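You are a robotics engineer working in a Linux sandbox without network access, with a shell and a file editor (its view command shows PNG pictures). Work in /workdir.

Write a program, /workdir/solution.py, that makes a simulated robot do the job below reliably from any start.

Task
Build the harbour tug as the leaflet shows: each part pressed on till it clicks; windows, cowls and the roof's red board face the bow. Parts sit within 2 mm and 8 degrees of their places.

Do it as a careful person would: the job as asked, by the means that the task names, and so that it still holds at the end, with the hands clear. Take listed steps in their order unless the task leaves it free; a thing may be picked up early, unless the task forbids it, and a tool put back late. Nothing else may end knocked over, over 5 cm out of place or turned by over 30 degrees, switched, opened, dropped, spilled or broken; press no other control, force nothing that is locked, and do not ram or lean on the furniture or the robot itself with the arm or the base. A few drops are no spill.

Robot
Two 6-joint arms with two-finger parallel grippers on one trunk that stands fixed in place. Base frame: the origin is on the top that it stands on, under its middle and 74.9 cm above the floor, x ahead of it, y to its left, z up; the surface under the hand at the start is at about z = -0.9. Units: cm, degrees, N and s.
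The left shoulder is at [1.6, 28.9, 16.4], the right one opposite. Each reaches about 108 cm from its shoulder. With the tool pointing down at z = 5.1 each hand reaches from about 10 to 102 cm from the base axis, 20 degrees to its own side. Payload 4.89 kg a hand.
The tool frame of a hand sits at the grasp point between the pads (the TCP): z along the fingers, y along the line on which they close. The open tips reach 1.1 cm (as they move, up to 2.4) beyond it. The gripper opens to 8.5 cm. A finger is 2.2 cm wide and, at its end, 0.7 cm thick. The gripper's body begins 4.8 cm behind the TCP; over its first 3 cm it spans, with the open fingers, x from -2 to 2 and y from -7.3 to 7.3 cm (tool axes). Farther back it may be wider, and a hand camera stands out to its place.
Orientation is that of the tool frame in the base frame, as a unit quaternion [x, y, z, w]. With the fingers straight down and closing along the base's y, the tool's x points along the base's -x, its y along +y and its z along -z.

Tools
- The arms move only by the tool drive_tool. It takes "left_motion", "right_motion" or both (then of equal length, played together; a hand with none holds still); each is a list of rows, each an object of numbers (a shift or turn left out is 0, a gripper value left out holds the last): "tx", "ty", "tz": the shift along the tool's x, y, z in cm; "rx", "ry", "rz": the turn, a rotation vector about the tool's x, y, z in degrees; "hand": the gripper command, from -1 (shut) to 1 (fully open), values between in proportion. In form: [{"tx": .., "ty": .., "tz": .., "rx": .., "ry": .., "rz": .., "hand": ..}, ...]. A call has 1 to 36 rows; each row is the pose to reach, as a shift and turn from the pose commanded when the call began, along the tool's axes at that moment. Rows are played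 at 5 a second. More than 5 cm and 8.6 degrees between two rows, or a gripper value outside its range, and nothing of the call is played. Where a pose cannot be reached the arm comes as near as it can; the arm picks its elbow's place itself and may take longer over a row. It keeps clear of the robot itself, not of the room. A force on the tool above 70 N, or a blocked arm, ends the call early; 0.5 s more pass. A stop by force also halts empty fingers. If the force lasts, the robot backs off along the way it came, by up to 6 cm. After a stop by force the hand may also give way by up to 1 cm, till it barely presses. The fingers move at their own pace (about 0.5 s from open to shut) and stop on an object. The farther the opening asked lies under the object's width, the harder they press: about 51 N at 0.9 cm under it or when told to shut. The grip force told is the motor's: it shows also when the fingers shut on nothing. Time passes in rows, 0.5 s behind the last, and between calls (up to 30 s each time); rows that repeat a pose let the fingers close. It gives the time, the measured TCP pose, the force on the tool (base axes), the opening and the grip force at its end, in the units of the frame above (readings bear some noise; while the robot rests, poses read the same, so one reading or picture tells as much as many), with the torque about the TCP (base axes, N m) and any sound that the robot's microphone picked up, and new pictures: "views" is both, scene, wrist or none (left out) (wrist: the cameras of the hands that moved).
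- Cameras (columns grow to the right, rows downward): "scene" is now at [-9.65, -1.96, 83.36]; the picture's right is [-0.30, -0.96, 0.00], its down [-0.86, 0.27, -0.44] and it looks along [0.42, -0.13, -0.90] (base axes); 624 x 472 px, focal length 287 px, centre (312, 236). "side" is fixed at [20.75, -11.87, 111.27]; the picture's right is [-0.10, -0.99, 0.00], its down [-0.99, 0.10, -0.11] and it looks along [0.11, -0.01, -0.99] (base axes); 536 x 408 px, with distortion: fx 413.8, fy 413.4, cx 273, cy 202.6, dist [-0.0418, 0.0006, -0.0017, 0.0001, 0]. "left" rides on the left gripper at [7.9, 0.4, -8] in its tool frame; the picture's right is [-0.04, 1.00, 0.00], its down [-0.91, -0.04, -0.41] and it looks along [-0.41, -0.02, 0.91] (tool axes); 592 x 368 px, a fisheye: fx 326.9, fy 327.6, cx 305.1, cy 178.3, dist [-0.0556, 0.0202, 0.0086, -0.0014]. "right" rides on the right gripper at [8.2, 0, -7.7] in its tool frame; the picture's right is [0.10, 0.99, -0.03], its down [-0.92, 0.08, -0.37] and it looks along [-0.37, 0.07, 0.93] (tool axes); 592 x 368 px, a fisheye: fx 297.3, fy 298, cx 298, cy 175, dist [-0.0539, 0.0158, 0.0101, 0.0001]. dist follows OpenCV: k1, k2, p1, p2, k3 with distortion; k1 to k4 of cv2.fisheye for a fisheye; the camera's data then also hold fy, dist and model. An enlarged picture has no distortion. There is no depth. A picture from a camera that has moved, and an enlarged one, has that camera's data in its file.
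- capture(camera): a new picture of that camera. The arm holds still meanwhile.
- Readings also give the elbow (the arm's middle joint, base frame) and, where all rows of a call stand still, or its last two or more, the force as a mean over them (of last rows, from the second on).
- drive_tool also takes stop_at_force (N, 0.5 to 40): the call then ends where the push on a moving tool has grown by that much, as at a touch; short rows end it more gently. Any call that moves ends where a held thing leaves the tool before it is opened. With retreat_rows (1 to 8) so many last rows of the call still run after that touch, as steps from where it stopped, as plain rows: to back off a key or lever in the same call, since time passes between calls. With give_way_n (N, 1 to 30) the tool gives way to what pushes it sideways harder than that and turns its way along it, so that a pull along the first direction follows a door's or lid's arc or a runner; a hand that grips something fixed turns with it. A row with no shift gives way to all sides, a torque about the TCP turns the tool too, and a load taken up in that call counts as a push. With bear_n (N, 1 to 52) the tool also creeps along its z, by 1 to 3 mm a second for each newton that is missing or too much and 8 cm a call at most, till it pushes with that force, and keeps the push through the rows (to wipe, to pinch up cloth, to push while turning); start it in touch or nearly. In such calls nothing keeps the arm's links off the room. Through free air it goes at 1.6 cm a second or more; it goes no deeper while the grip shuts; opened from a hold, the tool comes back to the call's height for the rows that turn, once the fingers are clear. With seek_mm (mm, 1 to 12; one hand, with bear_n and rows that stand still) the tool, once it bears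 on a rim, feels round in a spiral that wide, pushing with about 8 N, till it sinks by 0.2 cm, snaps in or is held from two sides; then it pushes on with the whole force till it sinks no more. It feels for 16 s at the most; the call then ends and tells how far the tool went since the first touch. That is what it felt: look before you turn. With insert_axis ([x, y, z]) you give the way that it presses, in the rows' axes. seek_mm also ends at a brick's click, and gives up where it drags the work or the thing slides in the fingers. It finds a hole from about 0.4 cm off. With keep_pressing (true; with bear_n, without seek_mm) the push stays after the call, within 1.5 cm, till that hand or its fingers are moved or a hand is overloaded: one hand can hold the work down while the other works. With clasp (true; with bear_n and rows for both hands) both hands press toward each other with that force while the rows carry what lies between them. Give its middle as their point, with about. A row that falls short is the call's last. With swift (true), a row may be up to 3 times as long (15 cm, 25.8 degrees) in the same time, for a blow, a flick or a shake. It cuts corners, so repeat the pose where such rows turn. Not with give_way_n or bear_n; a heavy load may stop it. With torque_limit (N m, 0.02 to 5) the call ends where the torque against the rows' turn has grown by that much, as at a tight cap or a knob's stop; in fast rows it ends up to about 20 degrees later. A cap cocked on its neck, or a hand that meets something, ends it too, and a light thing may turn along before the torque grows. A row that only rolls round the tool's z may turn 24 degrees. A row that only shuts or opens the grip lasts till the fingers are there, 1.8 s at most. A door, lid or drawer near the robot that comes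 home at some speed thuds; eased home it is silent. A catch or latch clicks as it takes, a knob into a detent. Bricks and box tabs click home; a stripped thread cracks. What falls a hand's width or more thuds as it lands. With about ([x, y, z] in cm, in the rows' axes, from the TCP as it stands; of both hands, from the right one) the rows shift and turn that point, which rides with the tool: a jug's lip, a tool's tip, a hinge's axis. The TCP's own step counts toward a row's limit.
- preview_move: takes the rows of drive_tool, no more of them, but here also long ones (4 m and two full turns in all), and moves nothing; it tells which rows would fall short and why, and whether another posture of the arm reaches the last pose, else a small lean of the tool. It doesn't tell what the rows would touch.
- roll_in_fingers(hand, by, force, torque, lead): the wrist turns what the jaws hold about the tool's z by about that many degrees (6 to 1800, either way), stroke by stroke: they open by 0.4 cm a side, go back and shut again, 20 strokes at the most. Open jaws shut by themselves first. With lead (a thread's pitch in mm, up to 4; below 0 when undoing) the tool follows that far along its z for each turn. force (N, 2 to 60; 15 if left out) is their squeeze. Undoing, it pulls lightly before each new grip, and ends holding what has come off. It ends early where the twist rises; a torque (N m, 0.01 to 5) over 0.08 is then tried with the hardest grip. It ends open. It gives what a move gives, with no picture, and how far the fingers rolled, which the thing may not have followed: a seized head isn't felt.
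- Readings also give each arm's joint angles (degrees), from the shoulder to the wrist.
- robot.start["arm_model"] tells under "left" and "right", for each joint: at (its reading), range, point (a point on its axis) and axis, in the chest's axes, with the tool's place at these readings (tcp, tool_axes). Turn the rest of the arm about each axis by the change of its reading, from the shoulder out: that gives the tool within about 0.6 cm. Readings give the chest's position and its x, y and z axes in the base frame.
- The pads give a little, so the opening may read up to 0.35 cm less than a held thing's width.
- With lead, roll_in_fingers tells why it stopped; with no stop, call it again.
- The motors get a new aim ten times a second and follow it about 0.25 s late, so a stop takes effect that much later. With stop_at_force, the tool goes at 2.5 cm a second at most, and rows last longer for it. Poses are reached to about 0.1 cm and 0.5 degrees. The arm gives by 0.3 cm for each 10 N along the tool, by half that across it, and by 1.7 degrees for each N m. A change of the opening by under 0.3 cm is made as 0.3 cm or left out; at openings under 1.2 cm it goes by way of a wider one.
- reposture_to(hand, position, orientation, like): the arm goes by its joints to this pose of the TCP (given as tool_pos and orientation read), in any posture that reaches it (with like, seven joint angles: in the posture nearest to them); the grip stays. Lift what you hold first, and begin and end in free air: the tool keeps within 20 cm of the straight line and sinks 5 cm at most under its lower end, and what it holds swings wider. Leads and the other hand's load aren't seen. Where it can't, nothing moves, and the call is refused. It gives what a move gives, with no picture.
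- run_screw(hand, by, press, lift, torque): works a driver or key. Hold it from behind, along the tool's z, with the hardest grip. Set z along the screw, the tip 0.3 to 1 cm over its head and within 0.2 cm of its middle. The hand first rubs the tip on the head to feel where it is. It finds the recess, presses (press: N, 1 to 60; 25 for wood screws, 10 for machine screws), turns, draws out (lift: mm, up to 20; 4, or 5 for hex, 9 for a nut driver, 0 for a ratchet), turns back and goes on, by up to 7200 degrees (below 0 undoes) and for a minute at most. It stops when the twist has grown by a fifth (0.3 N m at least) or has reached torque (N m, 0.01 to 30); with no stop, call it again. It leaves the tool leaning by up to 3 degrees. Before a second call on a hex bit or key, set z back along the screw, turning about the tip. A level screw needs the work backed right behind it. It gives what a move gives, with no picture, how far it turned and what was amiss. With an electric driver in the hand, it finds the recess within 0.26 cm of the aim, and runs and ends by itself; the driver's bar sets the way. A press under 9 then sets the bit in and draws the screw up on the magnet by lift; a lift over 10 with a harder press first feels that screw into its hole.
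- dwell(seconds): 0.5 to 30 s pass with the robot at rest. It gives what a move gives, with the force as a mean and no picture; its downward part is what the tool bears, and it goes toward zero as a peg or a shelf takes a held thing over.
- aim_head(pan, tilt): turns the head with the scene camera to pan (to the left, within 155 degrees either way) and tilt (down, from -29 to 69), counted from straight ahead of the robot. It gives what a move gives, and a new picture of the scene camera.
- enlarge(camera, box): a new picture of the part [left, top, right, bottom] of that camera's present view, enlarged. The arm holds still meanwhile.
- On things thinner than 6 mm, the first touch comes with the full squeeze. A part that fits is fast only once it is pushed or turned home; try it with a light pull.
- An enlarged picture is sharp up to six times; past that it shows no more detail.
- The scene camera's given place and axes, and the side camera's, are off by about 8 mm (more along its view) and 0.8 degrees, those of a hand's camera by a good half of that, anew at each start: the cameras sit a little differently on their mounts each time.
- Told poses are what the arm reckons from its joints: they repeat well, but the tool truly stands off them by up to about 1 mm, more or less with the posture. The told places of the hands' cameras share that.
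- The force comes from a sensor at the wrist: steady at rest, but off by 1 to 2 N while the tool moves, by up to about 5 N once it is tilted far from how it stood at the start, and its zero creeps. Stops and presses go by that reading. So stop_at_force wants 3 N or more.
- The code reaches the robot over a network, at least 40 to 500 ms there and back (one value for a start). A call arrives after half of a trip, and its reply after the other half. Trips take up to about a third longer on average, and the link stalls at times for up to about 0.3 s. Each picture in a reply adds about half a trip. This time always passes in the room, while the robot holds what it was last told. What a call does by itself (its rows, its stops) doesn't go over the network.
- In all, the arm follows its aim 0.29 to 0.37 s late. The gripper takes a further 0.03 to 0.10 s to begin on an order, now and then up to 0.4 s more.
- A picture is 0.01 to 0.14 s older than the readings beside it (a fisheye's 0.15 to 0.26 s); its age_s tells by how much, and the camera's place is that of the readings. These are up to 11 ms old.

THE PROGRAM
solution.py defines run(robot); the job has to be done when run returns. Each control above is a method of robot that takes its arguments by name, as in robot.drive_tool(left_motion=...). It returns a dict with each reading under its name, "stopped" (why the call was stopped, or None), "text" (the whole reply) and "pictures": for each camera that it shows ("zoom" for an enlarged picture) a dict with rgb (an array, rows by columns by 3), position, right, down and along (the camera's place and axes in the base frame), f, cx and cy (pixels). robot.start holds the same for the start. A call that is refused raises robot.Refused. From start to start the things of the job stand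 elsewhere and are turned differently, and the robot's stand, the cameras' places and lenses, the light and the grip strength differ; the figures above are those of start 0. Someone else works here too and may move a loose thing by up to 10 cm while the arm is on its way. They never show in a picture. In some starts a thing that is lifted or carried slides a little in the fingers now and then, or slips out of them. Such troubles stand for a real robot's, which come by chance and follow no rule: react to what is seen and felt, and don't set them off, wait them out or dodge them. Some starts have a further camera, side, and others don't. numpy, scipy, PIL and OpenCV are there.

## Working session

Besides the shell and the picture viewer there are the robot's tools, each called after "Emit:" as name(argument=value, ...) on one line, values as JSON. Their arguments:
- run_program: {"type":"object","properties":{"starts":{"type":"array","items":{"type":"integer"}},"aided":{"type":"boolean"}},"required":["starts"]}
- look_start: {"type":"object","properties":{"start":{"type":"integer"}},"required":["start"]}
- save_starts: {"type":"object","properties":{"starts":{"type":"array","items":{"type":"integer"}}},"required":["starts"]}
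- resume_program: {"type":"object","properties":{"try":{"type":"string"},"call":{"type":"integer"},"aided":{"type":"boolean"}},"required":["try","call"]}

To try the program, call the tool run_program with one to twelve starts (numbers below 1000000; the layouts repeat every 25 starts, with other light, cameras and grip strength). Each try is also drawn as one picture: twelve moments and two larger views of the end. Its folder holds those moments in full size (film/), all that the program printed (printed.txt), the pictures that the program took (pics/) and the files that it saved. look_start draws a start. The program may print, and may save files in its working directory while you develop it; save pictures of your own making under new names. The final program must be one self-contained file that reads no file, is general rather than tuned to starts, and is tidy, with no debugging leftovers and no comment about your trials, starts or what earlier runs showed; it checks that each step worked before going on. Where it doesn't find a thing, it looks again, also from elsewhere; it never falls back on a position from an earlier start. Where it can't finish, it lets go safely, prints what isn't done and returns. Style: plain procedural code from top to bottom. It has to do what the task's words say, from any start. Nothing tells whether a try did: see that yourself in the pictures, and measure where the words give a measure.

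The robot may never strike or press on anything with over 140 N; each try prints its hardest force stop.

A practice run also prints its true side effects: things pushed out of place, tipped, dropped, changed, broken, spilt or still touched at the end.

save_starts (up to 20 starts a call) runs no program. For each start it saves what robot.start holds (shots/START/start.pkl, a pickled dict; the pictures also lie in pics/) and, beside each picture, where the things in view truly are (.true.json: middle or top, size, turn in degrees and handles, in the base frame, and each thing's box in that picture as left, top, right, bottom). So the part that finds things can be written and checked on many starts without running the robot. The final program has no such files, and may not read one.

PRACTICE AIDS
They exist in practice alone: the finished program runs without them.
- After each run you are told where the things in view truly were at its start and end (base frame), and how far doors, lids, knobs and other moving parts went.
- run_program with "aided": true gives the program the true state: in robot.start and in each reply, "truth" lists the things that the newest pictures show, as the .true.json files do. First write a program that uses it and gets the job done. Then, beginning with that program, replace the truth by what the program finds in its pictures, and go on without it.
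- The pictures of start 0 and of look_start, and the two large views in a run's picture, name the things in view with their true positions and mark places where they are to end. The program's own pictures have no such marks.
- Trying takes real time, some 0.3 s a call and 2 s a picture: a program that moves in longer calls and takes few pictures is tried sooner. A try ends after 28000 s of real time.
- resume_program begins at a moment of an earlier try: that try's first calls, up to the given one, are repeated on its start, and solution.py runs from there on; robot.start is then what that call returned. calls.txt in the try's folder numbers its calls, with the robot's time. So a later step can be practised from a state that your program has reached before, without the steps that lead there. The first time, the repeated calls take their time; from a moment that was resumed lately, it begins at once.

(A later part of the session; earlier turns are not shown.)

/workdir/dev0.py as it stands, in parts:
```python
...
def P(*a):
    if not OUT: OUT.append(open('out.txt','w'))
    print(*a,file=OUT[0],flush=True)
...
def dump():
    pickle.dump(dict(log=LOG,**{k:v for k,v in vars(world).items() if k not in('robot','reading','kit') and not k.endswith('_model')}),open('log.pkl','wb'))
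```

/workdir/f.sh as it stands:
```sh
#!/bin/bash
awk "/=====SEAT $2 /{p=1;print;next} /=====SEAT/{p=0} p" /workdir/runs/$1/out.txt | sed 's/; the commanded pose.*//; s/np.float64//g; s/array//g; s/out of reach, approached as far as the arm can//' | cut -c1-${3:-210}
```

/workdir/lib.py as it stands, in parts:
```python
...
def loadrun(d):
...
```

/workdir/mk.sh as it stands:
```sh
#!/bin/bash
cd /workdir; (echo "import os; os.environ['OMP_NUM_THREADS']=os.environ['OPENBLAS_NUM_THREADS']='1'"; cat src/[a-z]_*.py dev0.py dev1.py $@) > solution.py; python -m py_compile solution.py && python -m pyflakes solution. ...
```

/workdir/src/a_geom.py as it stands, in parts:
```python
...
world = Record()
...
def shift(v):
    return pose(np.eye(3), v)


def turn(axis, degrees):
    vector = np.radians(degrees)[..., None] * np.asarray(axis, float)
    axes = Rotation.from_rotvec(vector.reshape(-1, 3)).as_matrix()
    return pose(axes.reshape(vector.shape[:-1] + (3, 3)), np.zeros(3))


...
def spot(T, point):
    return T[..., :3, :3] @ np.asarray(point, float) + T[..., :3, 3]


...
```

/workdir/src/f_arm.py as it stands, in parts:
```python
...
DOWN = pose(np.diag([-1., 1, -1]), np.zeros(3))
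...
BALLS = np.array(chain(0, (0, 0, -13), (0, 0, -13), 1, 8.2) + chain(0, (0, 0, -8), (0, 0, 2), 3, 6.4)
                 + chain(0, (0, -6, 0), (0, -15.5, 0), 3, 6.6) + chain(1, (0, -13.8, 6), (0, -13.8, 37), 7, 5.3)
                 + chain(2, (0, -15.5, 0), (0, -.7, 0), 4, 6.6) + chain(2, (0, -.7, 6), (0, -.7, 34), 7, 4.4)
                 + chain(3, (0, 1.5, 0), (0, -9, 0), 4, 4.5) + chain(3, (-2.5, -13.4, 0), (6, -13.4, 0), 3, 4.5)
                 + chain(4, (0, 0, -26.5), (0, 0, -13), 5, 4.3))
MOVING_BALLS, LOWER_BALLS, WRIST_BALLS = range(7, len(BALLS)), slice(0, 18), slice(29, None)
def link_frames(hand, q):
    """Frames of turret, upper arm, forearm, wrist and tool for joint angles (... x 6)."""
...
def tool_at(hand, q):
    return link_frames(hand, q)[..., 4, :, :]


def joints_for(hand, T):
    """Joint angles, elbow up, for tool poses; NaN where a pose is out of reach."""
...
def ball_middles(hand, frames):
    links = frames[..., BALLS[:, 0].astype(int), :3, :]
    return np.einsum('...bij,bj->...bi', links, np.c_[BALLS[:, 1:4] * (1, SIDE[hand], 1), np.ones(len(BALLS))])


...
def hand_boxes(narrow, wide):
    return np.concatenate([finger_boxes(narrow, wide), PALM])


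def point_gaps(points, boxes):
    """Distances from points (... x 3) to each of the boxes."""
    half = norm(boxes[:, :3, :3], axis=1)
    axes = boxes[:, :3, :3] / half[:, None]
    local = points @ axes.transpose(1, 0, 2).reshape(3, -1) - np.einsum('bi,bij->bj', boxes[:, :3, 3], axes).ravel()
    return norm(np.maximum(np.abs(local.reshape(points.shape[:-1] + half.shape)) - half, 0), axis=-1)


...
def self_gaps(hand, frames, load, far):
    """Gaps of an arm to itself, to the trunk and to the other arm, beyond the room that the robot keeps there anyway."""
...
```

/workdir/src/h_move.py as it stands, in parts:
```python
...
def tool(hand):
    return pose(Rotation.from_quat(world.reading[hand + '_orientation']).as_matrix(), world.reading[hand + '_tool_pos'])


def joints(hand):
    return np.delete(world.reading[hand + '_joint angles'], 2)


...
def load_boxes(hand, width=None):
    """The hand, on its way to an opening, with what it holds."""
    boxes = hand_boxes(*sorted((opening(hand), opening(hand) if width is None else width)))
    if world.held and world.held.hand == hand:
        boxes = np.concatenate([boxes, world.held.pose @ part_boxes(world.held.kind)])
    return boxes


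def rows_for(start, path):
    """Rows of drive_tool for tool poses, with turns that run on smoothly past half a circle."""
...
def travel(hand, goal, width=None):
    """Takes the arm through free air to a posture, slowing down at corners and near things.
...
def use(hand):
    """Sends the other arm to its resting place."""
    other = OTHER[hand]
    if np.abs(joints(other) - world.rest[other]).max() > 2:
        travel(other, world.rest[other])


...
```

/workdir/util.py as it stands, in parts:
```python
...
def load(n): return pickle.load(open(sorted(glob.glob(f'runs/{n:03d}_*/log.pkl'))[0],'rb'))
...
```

```bash
cd /workdir && ./f.sh 036_start132 15 220 | grep -v "travel<\|^photo.*inspect" | head -70; grep -n "in the way" -B8 runs/036_start126/out.txt | grep -v "travel<" | cut -c1-220 | head -30
```

```text
=====SEAT 15 smokestack call 638 cpu 141
INSPECT smokestack [14.87 31.76  0.91] -> [('smokestack', ([14.8 , 31.74,  0.88]), (0.89), 0.49)]
PLAN fit none smokestack [14.8  31.74  0.88] [-0.88 -0.48  0.  ]
PLAN detour smokestack [14.8  31.74  0.88] up [-0.88 -0.48  0.  ] l 40/30 c2.5 play 1.2 slant 0.0 w 4.30 from [15.44 30.75  2.59] to [14.8  21.43  2.99]
photo 133 take_hold<pick_up<relay left [14.8  31.74  0.88] [14.83 31.   17.51] [ 27. -14. 146.  96. 109. -23.] cpu 144
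   fit take_hold part sup 0.88 d [-0.   -0.01  0.06] r [-0.   0.1 -0.1]
 #649 1623.2 approach<take_hold<pick_up l 17 [15.42, 30.76, 2.69] F [-0.5, 0.1, 1.3] w 5.51
 #650 1625.5 take_hold<pick_up<relay l 2 [15.42, 30.75, 2.7] F [-0.8, -0.1, 1.4] w 4.29
 #651 1628.3 slide<pick_up<relay l 9 [15.37, 30.74, 7.11] F [0.0, -0.3, 1.5] w 4.29
 #654 1632.4 approach<lay_down<relay l 20 [14.88, 21.43, 5.72] F [-0.9, -0.2, 1.0] w 0.0 stopped in row 5 (left hand): the held thing left the tool
!! TROUBLE drive the smokestack slipped out of the fingers
 #655 1634.3 slide<recover<fill l 4 [14.87, 21.46, 7.78] F [0.1, 0.2, 1.0] w 0.0
photo 134 look<scan<recover left [14.88 21.43  0.  ] [14.51 21.05 37.56] [ 30. -28. 117.  75.  90.   0.] cpu 144
SCAN [14.88 21.43  0.  ] [('smoke', 15, 35, 58)] HINTS [('crown', 4, 33, 19)]
INSPECT smokestack [15.16 35.18  0.95] -> [('smokestack', ([15.11, 35.22,  0.91]), (0.87), 0.64)]
PLAN fit none smokestack [15.11 35.22  0.91] [-0.9  -0.44 -0.  ]
PLAN detour smokestack [15.11 35.22  0.91] up [-0.9  -0.44 -0.  ] l 52/30 c3.8 play 0.6 slant 0.0 w 3.73 from [15.77 32.26  2.49] to [28.63 19.97  4.59]
photo 137 take_hold<pick_up<relay left [15.11 35.22  0.91] [15.44 30.46 17.38] [ 42.  -6. 145.  96. 121. -26.] cpu 151
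   fit take_hold part sup 0.87 d [-0.01  0.02  0.04] r [-0.1  0.2  0.1]
 #666 1657.7 approach<take_hold<pick_up l 17 [15.85, 32.09, 7.03] F [-0.4, 0.2, 1.4] w 4.24 left hand : row 1 (row 1: the arm would meet the robot's body; short by 0.4 cm and 0.0 degrees)
 #667 1659.1 slide<take_hold<pick_up l 2 [15.85, 32.09, 7.03] F [-0.7, 0.3, 1.3] w 4.24
!! TROUBLE pick_up something is in the way of grasping the smokestack
INSPECT smokestack [15.11 35.22  0.91] -> [('smokestack', ([15.1 , 35.23,  0.9 ]), (0.86), 0.53)]
PLAN fit none smokestack [15.1  35.23  0.9 ] [-0.88 -0.47  0.  ]
PLAN detour smokestack [15.1  35.23  0.9 ] up [-0.88 -0.47  0.  ] l 52/52 c6.4 play 0.6 slant 0.0 w 3.73 from [15.82 32.09  2.2 ] to [16.12 19.46  2.4 ]
photo 140 take_hold<pick_up<relay left [15.1  35.23  0.9 ] [16.19 30.64 17.13] [ 39.  -5. 145.  95. 120. -29.] cpu 155
   fit take_hold part sup 0.86 d [0.   0.02 0.04] r [-0.2  0.1 -0.3]
 #679 1679.4 approach<take_hold<pick_up l 17 [15.92, 32.19, 6.65] F [-0.5, -0.2, 2.0] w 4.29 left hand : row 2 (row 2: the arm would meet the robot's body; short by 0.7 cm and 0.0 degrees)
 #680 1680.8 slide<take_hold<pick_up l 2 [15.92, 32.19, 6.65] F [-0.7, 0.0, 1.9] w 4.29
!! TROUBLE pick_up something is in the way of grasping the smokestack
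INSPECT smokestack [15.1  35.23  0.9 ] -> [('smokestack', ([15.09, 35.24,  0.87]), (0.88), 0.59)]
PLAN fit none smokestack [15.09 35.24  0.87] [-0.91 -0.41  0.  ]
PLAN detour smokestack [15.09 35.24  0.87] up [-0.91 -0.41  0.  ] l 57/67 c10.3 play 0.6 slant 0.0 w 3.73 from [15.79 32.14  2.15] to [29.7  21.1   3.72]
 PREVIEW left hand would fall short: row 20 (row 20: the arm would meet the robot's body; short by 0.3 cm and 7.0 degrees; no clear posture reaches the last pose from here; it does with the tool turned by [-1.
 PREVIEW left hand would fall short: row 20 (row 20: the arm would meet the robot's body; short by 0.3 cm and 7.0 degrees; no clear posture reaches the last pose from here; it does with the tool turned by [-1.
 PREVIEW left hand would fall short: row 20 (row 20: the arm would meet the robot's body; short by 0.3 cm and 7.0 degrees; no clear posture reaches the last pose from here; it does with the tool turned by [-1.
 PREVIEW left hand would fall short: row 20 (row 20: the arm would meet the robot's body; short by 0.3 cm and 7.0 degrees; no clear posture reaches the last pose from here; it does with the tool turned by [-1.
!! TROUBLE pick_up the arm has no free way
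INSPECT smokestack [15.09 35.24  0.87] -> [('smokestack', ([15.1 , 35.22,  0.92]), (0.87), 0.62)]
PLAN fit none smokestack [15.1  35.22  0.92] [-0.88 -0.48  0.  ]
PLAN detour smokestack [15.1  35.22  0.92] up [-0.88 -0.48  0.  ] l 37/15 c7.3 play 0.6 slant 0.0 w 3.73 from [15.74 32.57  2.98] to [15.46 20.78  4.02]
 PREVIEW left hand would fall short: row 20 (row 20: the arm would meet the robot's body; short by 0.4 cm and 2.0 degrees; no clear posture reaches the last pose from here; it does with the tool turned by [-9.
 PREVIEW left hand would fall short: row 20 (row 20: the arm would meet the robot's body; short by 0.4 cm and 2.0 degrees; no clear posture reaches the last pose from here; it does with the tool turned by [-9.
 PREVIEW left hand would fall short: row 20 (row 20: the arm would meet the robot's body; short by 0.4 cm and 2.0 degrees; no clear posture reaches the last pose from here; it does with the tool turned by [-9.
 PREVIEW left hand would fall short: row 20 (row 20: the arm would meet the robot's body; short by 0.4 cm and 2.0 degrees; no clear posture reaches the last pose from here; it does with the tool turned by [-9.
!! TROUBLE pick_up the arm has no free way
INSPECT smokestack [15.1  35.22  0.92] -> [('smokestack', ([15.1 , 35.22,  0.93]), (0.88), 0.64)]
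PLAN fit none smokestack [15.1  35.22  0.93] [-0.86 -0.5   0.  ]
PLAN detour smokestack [15.1  35.22  0.93] up [-0.86 -0.5   0.  ] l 44/22v c4.2 play 0.6 slant 0.0 w 3.73 from [15.75 32.54  2.83] to [15.5  20.7   3.89]
 PREVIEW left hand would fall short: row 19, 20 (row 19: the arm would meet the robot's body; short by 0.2 cm and 6.0 degrees; no clear posture reaches the last pose from here; it does with the tool turned by 
 PREVIEW left hand would fall short: row 19, 20 (row 19: the arm would meet the robot's body; short by 0.2 cm and 6.0 degrees; no clear posture reaches the last pose from here; it does with the tool turned by 
 PREVIEW left hand would fall short: row 19, 20 (row 19: the arm would meet the robot's body; short by 0.2 cm and 6.0 degrees; no clear posture reaches the last pose from here; it does with the tool turned by 
 PREVIEW left hand would fall short: row 19, 20 (row 19: the arm would meet the robot's body; short by 0.2 cm and 6.0 degrees; no clear posture reaches the last pose from here; it does with the tool turned by 
!! TROUBLE pick_up the arm has no free way
INSPECT smokestack [15.1  35.22  0.93] -> [('smokestack', ([15.1 , 35.21,  0.92]), (0.88), 0.61)]
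PLAN fit none smokestack [15.1  35.21  0.92] [-0.91 -0.42  0.  ]
PLAN detour smokestack [15.1  35.21  0.92] up [-0.91 -0.42  0.  ] l 38/60 c11.8 play 0.6 slant 0.0 w 3.73 from [15.76 32.33  2.68] to [17.72 22.91  2.64]
 PREVIEW left hand would fall short: row 20 (row 20: the arm would meet the robot's body; short by 1.3 cm and 0.0 degrees; no clear posture reaches the last pose from here; it does with the tool turned by [-2.
photo 149 take_hold<pick_up<relay left [15.1  35.21  0.92] [15.41 33.19 17.61] [ 34. -21. 151. 102. 117. -41.] cpu 174
   fit take_hold part sup 0.87 d [0.01 0.02 0.03] r [-0.  -0.1  0. ]
 #722 1744.8 approach<take_hold<pick_up l 17 [15.83, 32.25, 6.97] F [-1.4, -0.1, 1.4] w 4.29 left hand : row 2 (row 2: the arm would meet the robot's body; short by 0.6 cm and 0.0 degrees)
 #723 1746.2 slide<take_hold<pick_up l 2 [15.83, 32.25, 6.97] F [-1.1, 0.1, 1.7] w 4.29
!! TROUBLE pick_up something is in the way of grasping the smokestack
INSPECT smokestack [15.1  35.21  0.92] -> [('smokestack', ([15.12, 35.19,  0.94]), (0.87), 0.54)]
PLAN fit none smokestack [15.12 35.19  0.94] [-0.9  -0.43  0.  ]
PLAN detour smokestack [15.12 35.19  0.94] up [-0.9  -0.43  0.  ] l 52/52 c11.8 play 0.6 slant 0.8 w 3.73 from [15.8  32.23  2.49] to [17.37 21.53  2.65]
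photo 152 take_hold<pick_up<relay left [15.12 35.19  0.94] [15.69 29.84 13.63] [ 42.   3. 147. 104. 121. -27.] cpu 179
   fit take_hold part sup 0.89 d [-0.03  0.02  0.  ] r [-0.1  0.1 -0. ]
 #736 1770.3 approach<take_hold<pick_up l 9 [15.77, 32.24, 2.57] F [-1.3, -0.2, 1.6] w 4.32
 #737 1772.0 take_hold<pick_up<relay l 2 [15.77, 32.23, 2.58] F [-1.3, -0.8, 1.7] w 3.72
140-PLAN fit bollard [17.16 46.17  0.16] up [-0.45  0.89  0.06] l 48/37v c1.9 play 0.6 slant 0.0 w 1.53 from [18.8  44.84  2.05] to [27.05 19.69  7.66]
142- PREVIEW left hand would fall short: row 13, 14, 15, 19, 20 (row 13: the arm would meet the robot's body; short by 0.3 cm and 7.0 degrees; no clear posture reaches the last pose from here; it does with the too
144-photo 38 take_hold<pick_up<fill left [17.16 46.17  0.16] [20.27 44.99 18.33] [-12. -12. 150. 102. 125. -38.] cpu 59
145-   fit take_hold part sup 0.83 d [-0.08 -0.   -0.03] r [ 0.3  0.4 -0.3]
146- #135 304.8 approach<take_hold<pick_up l 17 [18.85, 44.96, 5.02] F [-0.8, -0.7, 1.4] w 2.12 left hand out of reach, approached as far as the arm can: row 5 (row 5: the arm would meet the robot's body; short by 0.6 cm
147- #136 305.8 slide<take_hold<pick_up l 3 [18.85, 44.95, 5.03] F [-0.3, -1.5, 1.1] w 2.12 left hand out of reach, approached as far as the arm can: row 1 (row 1: the arm would meet the robot's body; short by 0.7 cm and
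148:!! TROUBLE pick_up something is in the way of grasping the bollard
--
183-PLAN fit bollard [17.13 46.17  0.16] up [-0.42  0.9   0.07] l 49/37v c4.8 play 0.6 slant 0.0 w 1.53 from [18.86 45.21  2.21] to [27.03 19.49  7.5 ]
185- PREVIEW left hand would fall short: row 20 (row 20: the arm would meet the robot's body; short by 0.7 cm and 0.0 degrees; no clear posture reaches the last pose from here; it does with the tool turned by [11.
187-photo 45 take_hold<pick_up<fill left [17.13 46.17  0.16] [21.36 46.72 18.21] [-15. -10. 149. 100. 123. -47.] cpu 76
188-   fit take_hold part sup 0.87 d [-0.05 -0.02 -0.02] r [ 0.4  0.5 -0.3]
189- #171 361.4 approach<take_hold<pick_up l 17 [18.86, 45.19, 6.51] F [0.5, -1.1, 1.1] w 2.04 left hand out of reach, approached as far as the arm can: row 2 (row 2: the arm would meet the robot's body; short by 0.6 cm 
190- #172 362.6 slide<take_hold<pick_up l 2 [18.85, 45.19, 6.51] F [0.4, -1.2, 0.9] w 2.04
191:!! TROUBLE pick_up something is in the way of grasping the bollard
```

```bash
cd /workdir && cat src/f_arm.py
```

```text
# ---------------------------------------------------------------- the arms and what is in their way
# A box is a pose whose three axes are stretched to its half sizes.

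SIDE = {'left': 1, 'right': -1}
OTHER = {'left': 'right', 'right': 'left'}
DOWN = pose(np.diag([-1., 1, -1]), np.zeros(3))
BASE_X, BASE_Y, SHOULDER_Z = 6., 42., 16.4
UPPER_ARM, FOREARM, WRIST_ASIDE, WRIST_AHEAD, HAND = 42.5, 39.2, 13.4, 10., 24.2
JOINT_RANGE = np.array([(-120, 120), (-85, 105), (14, 160), (-60, 265), (12, 166), (-171, 171)])
EMPTY, FULL_OPENING, PAD_HALF, PAD_LENGTH = .15, 8.53, 1.1, 3.75


def chain(link, start, end, count, radius):
    return [(link, *point, radius) for point in np.linspace(start, end, count)]


# Balls that cover the left arm: link, middle in the link's frame, radius.
BALLS = np.array(chain(0, (0, 0, -13), (0, 0, -13), 1, 8.2) + chain(0, (0, 0, -8), (0, 0, 2), 3, 6.4)
                 + chain(0, (0, -6, 0), (0, -15.5, 0), 3, 6.6) + chain(1, (0, -13.8, 6), (0, -13.8, 37), 7, 5.3)
                 + chain(2, (0, -15.5, 0), (0, -.7, 0), 4, 6.6) + chain(2, (0, -.7, 6), (0, -.7, 34), 7, 4.4)
                 + chain(3, (0, 1.5, 0), (0, -9, 0), 4, 4.5) + chain(3, (-2.5, -13.4, 0), (6, -13.4, 0), 3, 4.5)
                 + chain(4, (0, 0, -26.5), (0, 0, -13), 5, 4.3))
MOVING_BALLS, LOWER_BALLS, WRIST_BALLS = range(7, len(BALLS)), slice(0, 18), slice(29, None)


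def link_frames(hand, q):
    """Frames of turret, upper arm, forearm, wrist and tool for joint angles (... x 6)."""
    m, q = SIDE[hand], np.moveaxis(np.asarray(q, float), -1, 0)
    turret = shift((BASE_X, m * BASE_Y, SHOULDER_Z)) @ turn(Z, -m * q[0])
    upper = turret @ turn(Y, q[1])
    fore = upper @ shift(UPPER_ARM * Z) @ turn(Y, q[2])
    wrist = fore @ shift(FOREARM * Z) @ turn(Y, -q[3])
    tool = (wrist @ shift((WRIST_AHEAD, -m * WRIST_ASIDE, 0)) @ turn(X, m * (q[4] - 90)) @ turn(Z, m * q[5])
            @ DOWN @ shift(HAND * Z))
    return np.stack([turret, upper, fore, wrist, tool], -3)


def tool_at(hand, q):
    return link_frames(hand, q)[..., 4, :, :]


def joints_for(hand, T):
    """Joint angles, elbow up, for tool poses; NaN where a pose is out of reach."""
    m = SIDE[hand]
    x, y, z = np.moveaxis(spot(T, -HAND * Z) - (BASE_X, m * BASE_Y, SHOULDER_Z), -1, 0)
    out = np.sqrt(np.maximum(x * x + y * y - WRIST_ASIDE ** 2, 0))
    heading = np.degrees(np.arctan2(y, x) + np.arctan2(m * WRIST_ASIDE, out))
    R = turn(Z, -heading) @ T @ DOWN
    pitch, roll = np.arctan2(R[..., 0, 2], R[..., 2, 2]), np.arctan2(R[..., 1, 0], R[..., 1, 1])
    lean = -np.arcsin(np.clip(R[..., 1, 2], -1, 1))
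    u, v = out - WRIST_AHEAD * np.cos(pitch), z + WRIST_AHEAD * np.sin(pitch)
    elbow = np.arccos(np.clip((u * u + v * v - UPPER_ARM ** 2 - FOREARM ** 2) / (2 * UPPER_ARM * FOREARM), -1, 1))
    shoulder = np.arctan2(u, v) - np.arctan2(FOREARM * np.sin(elbow), UPPER_ARM + FOREARM * np.cos(elbow))
    q = np.stack([-m * heading, *np.degrees([shoulder, elbow, shoulder + elbow - pitch, np.pi / 2 + m * lean, m * roll])], -1)
    fine = ((q >= JOINT_RANGE[:, 0]) & (q <= JOINT_RANGE[:, 1])).all(-1) & (out > 12)
    return np.where(fine[..., None], q, np.nan)


def ball_middles(hand, frames):
    links = frames[..., BALLS[:, 0].astype(int), :3, :]
    return np.einsum('...bij,bj->...bi', links, np.c_[BALLS[:, 1:4] * (1, SIDE[hand], 1), np.ones(len(BALLS))])


def box(low, high):
    low, high = np.asarray(low, float), np.asarray(high, float)
    return pose(np.eye(3) * np.abs(high - low)[..., None] / 2, (low + high) / 2)


def bar(start, end, side, half_side, half_other):
    """A box between two points."""
    along = np.subtract(end, start) / 2
    return pose(np.c_[along, side * half_side, unit(np.cross(along, side)) * half_other], start + along)


def grown(boxes, margin):
    out = boxes.copy()
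    out[..., :3, :3] *= 1 + margin / norm(boxes[..., :3, :3], axis=-2, keepdims=True)
    return out


def tip_reach(opening):
    """How far the finger tips lie beyond the grasp point."""
    return np.sqrt(5.75 ** 2 - (opening / 2 - .57) ** 2) - 3.3


def finger_boxes(narrow, wide):
    """The room that the fingers take up between two openings."""
    a, b, near, far = narrow / 2, wide / 2, tip_reach(wide), tip_reach(narrow)
    finger = np.array([box((-PAD_HALF, a, near - PAD_LENGTH), (PAD_HALF, b + .78, far)),
                       box((-.8, a + .7, near - PAD_LENGTH), (.8, b + 1.35, far - .6)),
                       bar((0, b + .9, near - 1.25), (0, b + 2.7, near - 4.6), X, 1.1, .55),
                       box((-1.5, a + .05, near - 6), (1.5, b + 2.9, far - 3.6)),
                       bar((0, b + 2.2, near - 5), (0, 6.2, -8), X, 2, 1.1)])
    return np.concatenate([finger, turn(Z, 180) @ finger])


PALM = np.array([box((-2.2, -4, -10), (2.2, 4, -4.6)), box((-2.2, -7.5, -9.7), (2.2, 7.5, -6.5)),
                 box((-6, -3.2, -12.5), (3.9, 3.2, -7.4)), box((3.5, -2.1, -12.5), (10.4, 2.3, -7))])


def hand_boxes(narrow, wide):
    return np.concatenate([finger_boxes(narrow, wide), PALM])


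def point_gaps(points, boxes):
    """Distances from points (... x 3) to each of the boxes."""
    half = norm(boxes[:, :3, :3], axis=1)
    axes = boxes[:, :3, :3] / half[:, None]
    local = points @ axes.transpose(1, 0, 2).reshape(3, -1) - np.einsum('bi,bij->bj', boxes[:, :3, 3], axes).ravel()
    return norm(np.maximum(np.abs(local.reshape(points.shape[:-1] + half.shape)) - half, 0), axis=-1)


def near_boxes(points, radius, boxes):
    low, high = points.min(0) - radius, points.max(0) + radius
    span = np.abs(boxes[:, :3, :3]).sum(2)
    return boxes[((boxes[:, :3, 3] + span > low) & (boxes[:, :3, 3] - span < high)).all(1)]


def box_gaps(T, boxes, fixed, far):
    """For each of the poses T, the gap (up to far) between boxes that ride on it and fixed boxes."""
    gaps = np.full(len(T), float(far))
    for own in boxes:
        live = np.flatnonzero(gaps > -1)
        if not len(live):
            break
        moved, radius = T[live] @ own, norm(own[:3, :3]) + far
        near = near_boxes(moved[:, :3, 3], radius, fixed)
        i, j = np.nonzero(point_gaps(moved[:, :3, 3], near) < radius)
        a, b = moved[i, :3, :3].swapaxes(1, 2), near[j, :3, :3].swapaxes(1, 2)
        axes = unit(np.concatenate([a, b, np.cross(a[:, :, None], b[:, None]).reshape(-1, 9, 3)], 1))
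        spans = np.abs(axes @ np.concatenate([a, b, (moved[i] - near[j])[:, None, :3, 3]], 1).swapaxes(1, 2))
        apart = np.where(norm(axes, axis=2) > .5, spans[..., 6] - spans[..., :6].sum(2), -np.inf)
        np.minimum.at(gaps, live[i], apart.max(1))
    return gaps


def ball_gaps(middles, fixed, far):
    """For each posture, the gap (up to far) between the arm's balls and fixed boxes."""
    gaps = np.full(len(middles), float(far))
    for b in MOVING_BALLS:
        near = near_boxes(middles[:, b], BALLS[b, 4] + far + 1, fixed)
        gaps = np.minimum(gaps, point_gaps(middles[:, b], near).min(1, initial=99) - BALLS[b, 4] - 1)
    return gaps


def self_gaps(hand, frames, load, far):
    """Gaps of an arm to itself, to the trunk and to the other arm, beyond the room that the robot keeps there anyway."""
    resting = link_frames(OTHER[hand], world.rest[OTHER[hand]])
    middles, others, radii = ball_middles(hand, frames), ball_middles(OTHER[hand], resting), BALLS[:, 4]
    boxes = np.concatenate([grown(TRUNK, -1.5), resting[4] @ grown(hand_boxes(0, FULL_OPENING), 3)])
    gaps = np.minimum(box_gaps(frames[:, 4], load, boxes, far), ball_gaps(middles, boxes, far))
    for b in MOVING_BALLS:
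        gaps = np.minimum(gaps, (cdist(middles[:, b], others) - radii).min(1) - radii[b] - 3)
    apart = norm(middles[:, WRIST_BALLS, None] - middles[:, None, LOWER_BALLS], axis=3) - radii[LOWER_BALLS]
    gaps = np.minimum(gaps, (apart.min(2) - radii[WRIST_BALLS]).min(1) - 2.3)
    balls = np.concatenate([middles[:, :25], np.broadcast_to(others, middles.shape)], 1)
    local = (balls - frames[:, 4, None, :3, 3]) @ frames[:, 4, :3, :3]
    reach = np.r_[radii[:25], radii] + 1.7
    i, j = np.nonzero(norm(local + 4 * Z, axis=2) < reach + 16 + far)
    np.minimum.at(gaps, i, point_gaps(local[i, j], load).min(1) - reach[j])
    return gaps
```

```bash
cd /workdir && cat > t43.py <<'E'
from lib import *
import re
def parts(hand,q,load):
    frames=link_frames(hand,q[None]); middles=ball_middles(hand,frames)[0]; radii=BALLS[:,4]
    d=cdist(middles[WRIST_BALLS],middles[LOWER_BALLS])-radii[LOWER_BALLS]-radii[WRIST_BALLS,None]-2.3
    local=(middles[:25]-frames[0,4,:3,3])@frames[0,4,:3,:3]
    e=point_gaps(local,load)-radii[:25,None]-1.7
    return 'wrist %.2f %s'%(d.min(),[int(a) for a in np.unravel_index(d.argmin(),d.shape)]),'hand %.2f %s'%(e.min(),[int(a) for a in np.unravel_index(e.argmin(),e.shape)]),'all %.2f'%self_gaps(hand,frames,load,5)[0]
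for d in sorted(glob.glob('runs/0[23]*_start*')):
    try: L=open(d+'/out.txt').read().split('\n')
    except: continue
    V=None
    for i,l in enumerate(L):
        if l.startswith('photo'): ph=int(l.split()[1])
        if 'meet the robot' in l and 'approach<' in l:
            V=V or loadrun(d); v=V[ph]; world.rest=v.rest
            m=re.search(r'\[(.*?)\] F .* w (\S+)',l); T=v.tool.copy(); T[:3,3]=eval(m[1]); w=float(m[2]); q=joints_for(v.hand,T)
            print(d,ph,T[:3,3],q.round(),*parts(v.hand,q,hand_boxes(w,w)),parts(v.hand,q,hand_boxes(0,8.5))[1])
        elif 'meet the robot' in l and 'PREV' not in l: print(d,l[:150])
E
export OMP_NUM_THREADS=1; time python t43.py
```

```text
Traceback (most recent call last):
  File "/workdir/t43.py", line 16, in <module>
    V=V or loadrun(d); v=V[ph]; world.rest=v.rest
                                           ^^^^^^
AttributeError: 'types.SimpleNamespace' object has no attribute 'rest'

real	0m2.008s
user	0m1.736s
sys	0m0.187s
```

```bash
cd /workdir && sed -i 's/world.rest=v.rest/world.rest=getattr(v,"rest",world.rest)/' t43.py && export OMP_NUM_THREADS=1; time python t43.py
```

```text
runs/021_start100 84 [ 40.66 -42.99   3.54] [   5.   43.  156.  239.  135. -139.] wrist 2.70 [0, 6] hand 2.44 [24, 11] all 2.44 hand 2.44 [24, 11]
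runs/021_start101  #118 314.0 travel<pick_up<fill l 30 [18.65, 46.14, 6.07] F [-0.5, -1.9, 1.0] w 2.04 left hand out of reach, approached as far as the arm can: row 18 
runs/024_start100 58 [ 40.63 -42.91   3.3 ] [   5.   44.  156.  239.  135. -138.] wrist 2.73 [0, 6] hand 2.46 [24, 11] all 2.46 hand 2.46 [24, 11]
runs/024_start100 61 [ 40.12 -42.16   3.08] [   7.   44.  157.  239.  136. -137.] wrist 2.52 [0, 6] hand 2.26 [24, 11] all 2.26 hand 2.26 [24, 11]
runs/025_start103     right hand would fall short: row 25 (row 25: the arm would meet the robot's body; short by 0.4 cm and 218.0 degrees; another posture of the arm re
runs/025_start103     right hand would fall short: row 29 (row 29: the arm would meet the robot's body; short by 0.7 cm and 253.0 degrees; another posture of the arm re
runs/034_start121 45 [ 31.79 -21.32   3.29] [  48.   41.  157.  231.  140. -130.] wrist 2.00 [0, 6] hand 2.19 [24, 11] all 2.00 hand 2.19 [24, 11]
runs/036_start125 58 [ 40.76 -43.     3.32] [   5.   44.  156.  239.  136. -139.] wrist 2.92 [0, 6] hand 2.40 [24, 11] all 2.40 hand 2.40 [24, 11]
runs/036_start125 61 [ 40.09 -42.26   3.17] [   7.   44.  156.  238.  137. -137.] wrist 2.62 [0, 6] hand 2.13 [24, 11] all 2.13 hand 2.13 [24, 11]
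runs/036_start125 64 [ 40.68 -43.04   3.55] [   5.   44.  156.  241.  135. -139.] wrist 2.76 [0, 6] hand 2.33 [24, 11] all 2.33 hand 2.33 [24, 11]
runs/036_start125 67 [ 40.08 -42.23   3.43] [   7.   43.  157.  236.  136. -136.] wrist 2.32 [0, 6] hand 2.40 [24, 11] all 2.32 hand 2.40 [24, 11]
runs/036_start126 38 [18.85 44.96  5.02] [-12.  -8. 152. 107. 125. -38.] wrist 4.71 [0, 8] hand 0.27 [0, 6] all 0.27 hand -2.08 [0, 5]
runs/036_start126  #136 305.8 slide<take_hold<pick_up l 3 [18.85, 44.95, 5.03] F [-0.3, -1.5, 1.1] w 2.12 left hand out of reach, approached as far as the arm can: row 
runs/036_start126 45 [18.86 45.19  6.51] [-15. -10. 149. 100. 123. -47.] wrist 6.38 [0, 8] hand 0.67 [0, 6] all 0.67 hand -1.53 [0, 5]
runs/036_start132 137 [15.85 32.09  7.03] [ 42.  -6. 145.  96. 121. -26.] wrist 8.54 [7, 4] hand 0.87 [0, 5] all 0.87 hand -0.20 [0, 5]
runs/036_start132 140 [15.92 32.19  6.65] [ 39.  -5. 145.  96. 120. -29.] wrist 8.75 [7, 4] hand 0.79 [0, 5] all 0.79 hand -0.21 [0, 5]
runs/036_start132 149 [15.83 32.25  6.97] [ 34. -21. 151. 102. 117. -41.] wrist 5.30 [0, 8] hand 0.75 [0, 5] all 0.75 hand -0.28 [0, 5]
real	0m10.249s
user	0m9.934s
sys	0m0.292s
```

```bash
cd /workdir && grep -l preview_move *.py; cat mkx.py; cat ed.py; ls runs | tr '\n' ' '
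```

```text
dev0.py
ex3.py
solution.py
# usage: mkx.py RUN photo_n script.py : solution.py for resume_program, with the world as it was at that photo
import sys,pickle,base64,zlib,subprocess
D=pickle.load(open('runs/%s/log.pkl'%sys.argv[1],'rb')); v=D.pop('log')[int(sys.argv[2])]
D.update(hull=v['hull'],loose=v['loose'],hints=[],tried=[],rest=v['rest'],daring=0,trail={'left':[],'right':[]},held=None,dropped=None,clicks=v['filled'])
for s,f in zip(D['seats'],v['done']): s.filled=f
open('/tmp/x.py','w').write('''
import base64,zlib
STATE=%r
def run(robot):
    vars(world).update(pickle.loads(zlib.decompress(base64.b64decode(STATE)))); world.robot=Spy(robot); world.reading=robot.start
    world.robot.start=dict(robot.start,pictures={h:robot.capture(camera=h)['pictures'][h] for h in SIDE})
    model_boat(); build_kit()
    try: experiment()
    except Exception: P(traceback.format_exc())
    dump()
'''%base64.b64encode(zlib.compress(pickle.dumps(D)))+open(sys.argv[3]).read())
subprocess.run(['./mk.sh','/tmp/x.py'])
def sub(f,*pairs):
    import glob
    f=(glob.glob('src/'+f+'_*.py') or [f])[0]; s=open(f).read()
    for a,b in zip(pairs[::2],pairs[1::2]):
        if isinstance(a,tuple): i=s.index(a[0]); a=s[i:s.index(a[1],i) if a[1] else None]
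        assert s.count(a)==1,(f,s.count(a),a); s=s.replace(a,b)
    open(f,'w').write(s)
def ed(*pairs):
    import glob
    S={f:open(f).read() for f in glob.glob('src/*.py')}
    for a,b in zip(pairs[::2],pairs[1::2]):
        k=a[0] if isinstance(a,tuple) else a; F=[f for f in S for _ in range(S[f].count(k))]
        assert len(F)==1,(F,a); s=S[F[0]]; i=s.index(k)
        j=i+len(k) if k is a else s.index(a[1],i) if a[1] else len(s)
        S[F[0]]=s[:i]+b+s[j:]
    for f in S: open(f,'w').write(S[f])
002_start1 004_start0 005_start0 006_start0 006_start1 006_start2 006_start4 006_start5 006_start9 007_start0 008_start0 009_start0 010_start0 011_start0 012_start0 013_start0 014_start0 015_start0 015_start2 015_start20 015_start4 016_start0 017_start26 017_start28 017_start30 017_start31 017_start32 017_start33 017_start34 017_start35 018_start36 018_start37 018_start38 018_start39 018_start41 018_start42 018_start57 018_start60 019_start0 019_start41 020_start36 020_start38 020_start41 020_start57 021_start100 021_start101 021_start107 021_start111 022_start102 022_start103 023_start100 023_start101 024_start100 024_start101 024_start103 024_start106 025_start103 026_start104 026_start105 026_start108 026_start109 026_start110 026_start112 026_start114 026_start115 027_start108 028_start100 029_start100 030_start100 031_start100 032_start100 033_start108 034_start113 034_start116 034_start117 034_start118 034_start119 034_start120 034_start121 034_start139 035_start121 036_start122 036_start123 036_start124 036_start125 036_start126 036_start127 036_start132 036_start133 036_start134 036_start136 
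```

```bash
cd /workdir && cat > x9.py <<'E'
def experiment():
    import re
    hand='right'; use(hand); travel(hand,joints_for(hand,shift((40,-35,22))@DOWN),3.); load=load_boxes(hand); q0=joints(hand); res=[]
    rg=np.random.default_rng(1)
    while len(res)<700:
        n=400; p=rg.uniform((5,-58,0),(50,5,14),(n,3)); b=rg.uniform(0,360,n)
        T=shift(p)@turn(Z,b)@turn(Y,rg.uniform(0,75,n))@turn(Z,rg.choice([0,180],n)+rg.normal(0,25,n))@DOWN
        q=joints_for(hand,T); q=q[np.isfinite(q[:,0])]; g=self_gaps(hand,link_frames(hand,q),load,6)
        for a,ga in list(zip(q[(g>0)&(g<3)],g[(g>0)&(g<3)])):
            Q=q0+(1-np.linspace(1,0,31)[1:,None]**2)*(a-q0); F=link_frames(hand,Q)
            if self_gaps(hand,F,load,6).min()<ga-.3 or not (norm(joints_for(hand,F[:,4])-Q,axis=1)<1).all(): continue
            try: t=world.robot.r.preview_move(right_motion=rows_for(tool(hand),F[:,4]))['text']
            except Exception as e: P(e); continue
            m=re.search(r'row (\d+): (.*?);',t); res.append((Q[int(m[1])-1] if m else a,m and m[2],t))
    pickle.dump(res,open('res.pkl','wb'))
E
grep -n "^photo 55" -A12 runs/036_start125/out.txt | cut -c1-120; python mkx.py 036_start125 56 x9.py
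```

```text
283:photo 55 press_home<fill<build right [26.84 -7.74  5.36] [34.77 -7.27 20.52] [  39.   -6.  131.  126.   90. -141.] c
284-   fit sight_boat boat sup 0.67 d [ 0.02 -0.02 -0.01] r [-0. -0.  0.]
285- #226 512.0 approach<press_home<fill r 18 [26.89, -7.73, 8.93] F [-0.1, -0.1, 1.6] w 0.0 stopped in row 15 (right ha
286- #227 513.4 bear_down<press_home<fill r 3 [26.89, -7.72, 8.93] F [-0.5, -0.2, 3.3] w 0.0
287- #228 514.7 bear_down<push_till_click<press_home r 3 [26.87, -7.72, 8.89] F [-0.1, -0.3, 15.9] w 0.0
288- #229 516.0 bear_down<push_till_click<press_home r 3 [26.87, -7.7, 8.86] F [-1.0, -1.3, 21.4] w 0.0
289- #230 517.4 bear_down<push_till_click<press_home r 3 [26.88, -7.72, 8.86] F [-1.0, 0.2, 23.6] w 0.0
290- #231 518.7 bear_down<push_till_click<press_home r 3 [26.91, -7.73, 8.76] F [-3.2, -0.5, 29.9] w 0.0 heard: snap
291- #232 520.0 bear_down<push_till_click<press_home r 3 [26.91, -7.72, 8.8] F [-1.3, -0.6, 7.0] w 0.0
292- #233 522.0 slide<press_home<fill r 6 [26.81, -7.82, 13.09] F [-0.5, -0.1, -0.6] w 0.0
293-=====SEAT 5 windlass call 233 cpu 70
294- #234 526.8 travel<look<inspect r 19 [46.4, -43.68, 11.57] F [0.3, 0.7, -0.1] w 8.51
295-photo 56 look<inspect<locate right [ 41.84 -44.51   0.78] [ 46.08 -52.18  19.79] [-22.   6. 116. 101.  90. -85.] cpu
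```

Emit:
resume_program(try="036_start125", call=233)

```text
start 125: the program ran to its end; ended at 588 s after 710 calls; force stops 0; side effects: none; picture: runs/037_start125/film.png
truly, at the start (base frame, cm): deckhouse middle [45.8, -10.0, 1.6], turned 90.0 degrees; towing winch middle [44.0, 1.2, 1.5], turned -19.0 degrees; engine hatch middle [44.8, -21.5, 0.9], turned -90.0 degrees; lifeboat middle [16.0, 23.3, 0.2], turned -96.0 degrees; anchor windlass middle [41.8, -44.5, 0.9], turned 127.0 degrees; wheelhouse middle [18.6, -52.6, 0.7], turned 163.0 degrees; wheelhouse roof middle [48.1, -38.4, 0.8], turned 2.0 degrees; signal mast middle [55.9, 19.3, -0.4], turned 80.0 degrees; roof beacon middle [30.5, -48.5, 0.7], turned -158.0 degrees; smokestack middle [43.8, 30.2, 1.4], turned -85.0 degrees; smokestack crown middle [31.6, 28.2, 0.6], turned 159.0 degrees; bollard middle [20.8, 32.7, -0.2], turned -64.0 degrees; bollard middle [27.5, 20.8, 0.7], turned -72.0 degrees; bollard middle [49.8, -33.4, 0.7], turned -179.0 degrees; life raft middle [33.8, 19.6, 0.7], turned 85.0 degrees; life raft middle [25.1, -48.7, 0.7], turned 45.0 degrees
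truly, at the end (base frame, cm): deckhouse middle [45.8, -10.0, 1.6], turned 90.0 degrees; towing winch middle [44.0, 1.2, 1.5], turned -19.0 degrees; engine hatch middle [44.8, -21.5, 0.9], turned -90.0 degrees; lifeboat middle [16.0, 23.3, 0.2], turned -96.0 degrees; anchor windlass middle [41.8, -44.5, 0.9], turned 127.0 degrees; wheelhouse middle [18.6, -52.6, 0.7], turned 163.0 degrees; wheelhouse roof middle [48.1, -38.4, 0.8], turned 2.0 degrees; signal mast middle [55.9, 19.3, -0.4], turned 80.0 degrees; roof beacon middle [30.3, -48.5, 0.7], turned 174.0 degrees; smokestack middle [43.8, 30.0, 1.4], turned -117.0 degrees; smokestack crown middle [31.6, 28.2, 0.6], turned 159.0 degrees; bollard middle [33.0, 6.4, 5.2], turned -156.0 degrees; bollard middle [31.4, -25.9, 5.2], turned 14.0 degrees; bollard middle [29.3, 6.3, 5.2], turned -178.0 degrees; life raft middle [35.7, -7.7, 5.3], turned 90.0 degrees; life raft middle [26.8, -7.7, 5.3], turned -89.0 degrees
```

```bash
cd /workdir && ./mk.sh; cat > t44.py <<'E'
exec(open('t43.py').read().split('for d in sorted')[0])
V=loadrun('runs/036_start125'); world.rest=V[56].rest
res=pickle.load(open('runs/037_start125/res.pkl','rb')); load=hand_boxes(3,3)
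import collections; print(collections.Counter(r[1] for r in res))
G=np.array([self_gaps('right',link_frames('right',r[0][None]),load,6)[0] for r in res]); B=np.array([bool(r[1]) for r in res])
for a in np.arange(0,6,.5): k=(G>=a)&(G<a+.5); print(a,k.sum(),B[k].sum())
for r in sorted([r for r in res if r[1]],key=lambda r:r[0][3])[::2]: print(r[0].round(),tool_at('right',r[0])[:3,3].round(1),*parts('right',r[0],load))
E
export OMP_NUM_THREADS=1; python t44.py
```

```text
Counter({None: 698, "the arm would meet the robot's body": 8})
0.0 113 2
0.5 123 0
1.0 106 2
1.5 110 1
2.0 119 2
2.5 134 0
3.0 0 0
3.5 0 0
4.0 1 1
4.5 0 0
5.0 0 0
5.5 0 0
[ -3.   8. 140.  86. 121. 160.] [ 19.  -41.6   6.5] wrist 10.17 [7, 4] hand 0.28 [0, 5] all 0.28
[-117.  -15.  148.   94.  108.  -55.] [  6.  -54.8   6.6] wrist 5.87 [7, 5] hand 0.18 [0, 0] all 0.18
[-15.  42. 158. 227.  26. 104.] [ 43.4 -15.9   6.4] wrist 1.28 [0, 6] hand 13.71 [9, 13] all 1.28
[  13.   50.  156.  240.  135. -121.] [ 39.6 -38.1  -0.1] wrist 3.25 [0, 6] hand 2.18 [23, 13] all 2.18
```

```bash
cd /workdir && cat >> t44.py <<'E'
print()
def gap(q):
    m=ball_middles('right',link_frames('right',q)); d=cdist(m[24:32],m[:7])-BALLS[24:32,4,None]-BALLS[:7,4]; return d
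more=[(np.array(q,float),'run') for q in ([5,43,156,239,135,-139],[48,41,157,231,140,-130],[7,44,157,239,136,-137])]
for r in sorted(res+more,key=lambda r:gap(r[0])[1:5,:4].min())[:30]: d=gap(r[0]); print(r[0].round(),bool(r[1]),d[1:5,0].min().round(2),d[1:5,1:4].min().round(2),d[1:5,4:].min().round(2),d[5:].min().round(2))
print()
def g0(q):
    f=link_frames('right',q); return point_gaps(spot(inv(f[4]),np.array([6,-42,3.4])),load).min()-8.2-1.7
for r in sorted(res,key=lambda r:g0(r[0]))[:40]: print(r[0].round(),bool(r[1]),g0(r[0]).round(2),tool_at('right',r[0])[:3,3].round(1))
E
export OMP_NUM_THREADS=1; python t44.py | tail -73
```

```text
[  13.   50.  156.  240.  135. -121.] [ 39.6 -38.1  -0.1] wrist 3.25 [0, 6] hand 2.18 [23, 13] all 2.18

[-20. -37. 159. 118.  89. 134.] False 14.6 2.7 4.12 3.32
[  39.  -40.  159.  121.   92. -137.] False 14.94 2.83 4.3 3.39
[ 78. -43. 159. 132. 111. -81.] False 15.26 2.91 4.44 3.1
[ -91.  -26.  159.  117.   69. -126.] False 13.82 3.0 4.18 3.44
[ -16.  -54.  158.  121.  103. -125.] False 15.94 3.04 4.71 3.74
[ -60.  -25.  159.   98.   40. -101.] False 13.71 3.04 4.18 4.26
[-14. -41. 158. 118.  68. -75.] False 15.24 3.09 4.57 3.77
[-40. -23. 159. 124. 112. -73.] False 13.7 3.25 4.34 3.28
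[  31.  -34.  158.  139.   96. -144.] False 14.89 3.32 4.67 3.07
[-30.  55. 154. 237.  30. -77.] True 3.39 5.03 7.54 6.42
[-26. -45. 158. 119.  67. -88.] False 15.92 3.44 5.01 4.12
[  66.  -28.  158.  147.  107. -158.] False 14.46 3.47 4.69 2.85
[-82. -31. 158. 117. 110. 139.] False 14.83 3.51 4.8 3.99
[ 27. -38. 158. 119.  93. -78.] False 15.48 3.56 4.99 4.08
[  8. -19. 158. 120. 102. 161.] False 13.52 3.57 4.56 3.66
[-57. -24. 158. 113.  40.  67.] False 14.11 3.61 4.72 4.1
[-17.  -6. 159. 123. 145. 112.] False 11.73 3.63 4.21 3.22
[-52. -34. 158. 134.  85. -52.] False 15.31 3.71 5.07 3.61
[ 32. -35. 158. 139. 104.  57.] False 15.38 3.74 5.11 3.47
[-14. -19. 158. 151.  89.  19.] False 13.67 3.74 4.73 2.77
[-17. -10. 159. 124.  31. -70.] False 12.43 3.75 4.46 3.42
[ -7. -42. 157. 116.  90. -99.] False 15.98 3.75 5.26 4.47
[ 33. -26. 158. 114. 103. 115.] False 14.56 3.79 4.96 4.28
[ 97. -13. 158. 121. 133. -57.] False 12.93 3.79 4.6 3.65
[-32. -46. 157. 110.  90. 171.] False 16.31 3.81 5.38 4.82
[ 26. -23. 158. 126.  93.  -7.] False 14.24 3.82 4.91 3.73
[ 10. -23. 158. 137.  52.  75.] False 14.2 3.82 4.91 3.36
[  13.   50.  156.  240.  135. -121.] True 3.83 4.84 6.47 5.55
[-48. -10. 158. 130. 130. -70.] False 12.57 3.88 4.6 3.32
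[-21. -15. 158. 134. 141. -75.] False 13.29 3.9 4.77 3.31

[ 75.   6. 151. 102. 138.   0.] False 0.05 [ 13.6 -30.9   5.2]
[ 48.   8. 143.  91. 104. 144.] False 0.16 [  7.3 -29.4   3.8]
[-117.  -15.  148.   94.  108.  -55.] True 0.18 [  6.  -54.8   6.6]
[ -93.   20.  138.   91.  107. -153.] False 0.22 [ 11.7 -54.    1.6]
[-73. -11. 148.  97. 112. 156.] False 0.22 [ 13.8 -52.    5.9]
[ -3.   8. 140.  86. 121. 160.] True 0.28 [ 19.  -41.6   6.5]
[ 70.   1. 147.  96. 129.  -4.] False 0.32 [ 12.2 -30.2   6.2]
[-94. -18. 149.  92.  99. 158.] False 0.49 [ 15.2 -51.6   6.2]
[ 49.   5. 140.  85. 101.  21.] False 0.6 [  6.3 -28.6   6.2]
[ -5.   1. 140.  81. 110.  27.] False 0.63 [ 17.3 -37.9   8.3]
[-68.  -0. 158. 128. 135. -33.] False 0.81 [  8.1 -56.9   2.8]
[ 36. -28. 147.  88. 114. 156.] False 0.83 [ 13.1 -32.7  10.7]
[-84.   4. 145. 101. 118. 124.] False 0.87 [  9.6 -55.8   3.3]
[-61.  10. 152. 110. 141. -50.] False 0.99 [  8.2 -56.8   3.7]
[ 15.   7. 138.  79. 112.  -5.] False 1.0 [ 16.2 -35.    8.2]
[ 25.   0. 153.  98. 148. -45.] False 1.13 [ 20.8 -42.9   8.4]
[-94. -18. 146.  91. 115. 168.] True 1.13 [  8.4 -54.6   9.1]
[ 29. -15. 148.  98. 117. 160.] False 1.24 [ 16.7 -33.3   7.5]
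[ 16.   4. 141.  86. 124.  -9.] False 1.28 [ 19.4 -38.3   7.8]
[-25.  11. 139.  81. 130. -15.] False 1.45 [ 17.5 -49.9   8.2]
[-64.  16. 139.  92. 106. -17.] False 1.53 [ 17.4 -50.2   2.2]
[ 97. -13. 158. 121. 133. -57.] False 1.57 [  7.5 -27.    5.5]
[ 57. -28. 148.  91. 122. -87.] False 1.65 [ 12.5 -31.3  11.5]
[-11.  -0. 153. 118. 113. -38.] False 1.73 [ 20.  -40.7   0.1]
[ -80.  -13.  145.   91.  100. -164.] False 1.75 [ 17.1 -51.6   6.9]
[  1.  -9. 145.  92. 123. -17.] False 1.77 [ 20.1 -41.7   8.8]
[-17.  -6. 159. 123. 145. 112.] False 1.81 [ 18.7 -52.6   6.9]
[-100.  -10.  146.   97.  111.  146.] False 1.89 [  8.2 -56.4   6.3]
[-40. -21. 145.  88. 104. -71.] False 1.9 [ 19.5 -43.5   9.3]
[-81.  -2. 152. 113. 106.   5.] False 1.97 [ 14.7 -53.4   0.4]
[  5. -15. 157. 110. 144. 164.] False 1.98 [ 20.4 -46.9   9.1]
[ -3. -31. 153. 105. 115. -53.] False 2.21 [ 20.6 -39.4   8.1]
[ 13.  -5. 139.  73. 124. -15.] False 2.29 [ 17.9 -39.3  13.1]
[ -8.  -6. 145.  96. 108. 171.] False 2.29 [ 20.  -37.8   5.6]
[-13. -21. 155. 113. 123. -69.] False 2.31 [ 20.9 -45.4   6.5]
[-109.   19.  135.   85.  102.  -16.] False 2.39 [  9.8 -56.9   3.3]
[ 11. -19. 141.  78. 119. 157.] False 2.42 [ 16.8 -38.   13.5]
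[-70.  13. 144. 106. 123. -24.] False 2.46 [ 11.8 -56.4   1.2]
[  7.  15. 135.  78.  97. 132.] False 2.48 [ 15.8 -30.4   6.7]
[ 33. -26. 158. 114. 103. 115.] False 2.55 [ 12.6 -28.3   3. ]
```

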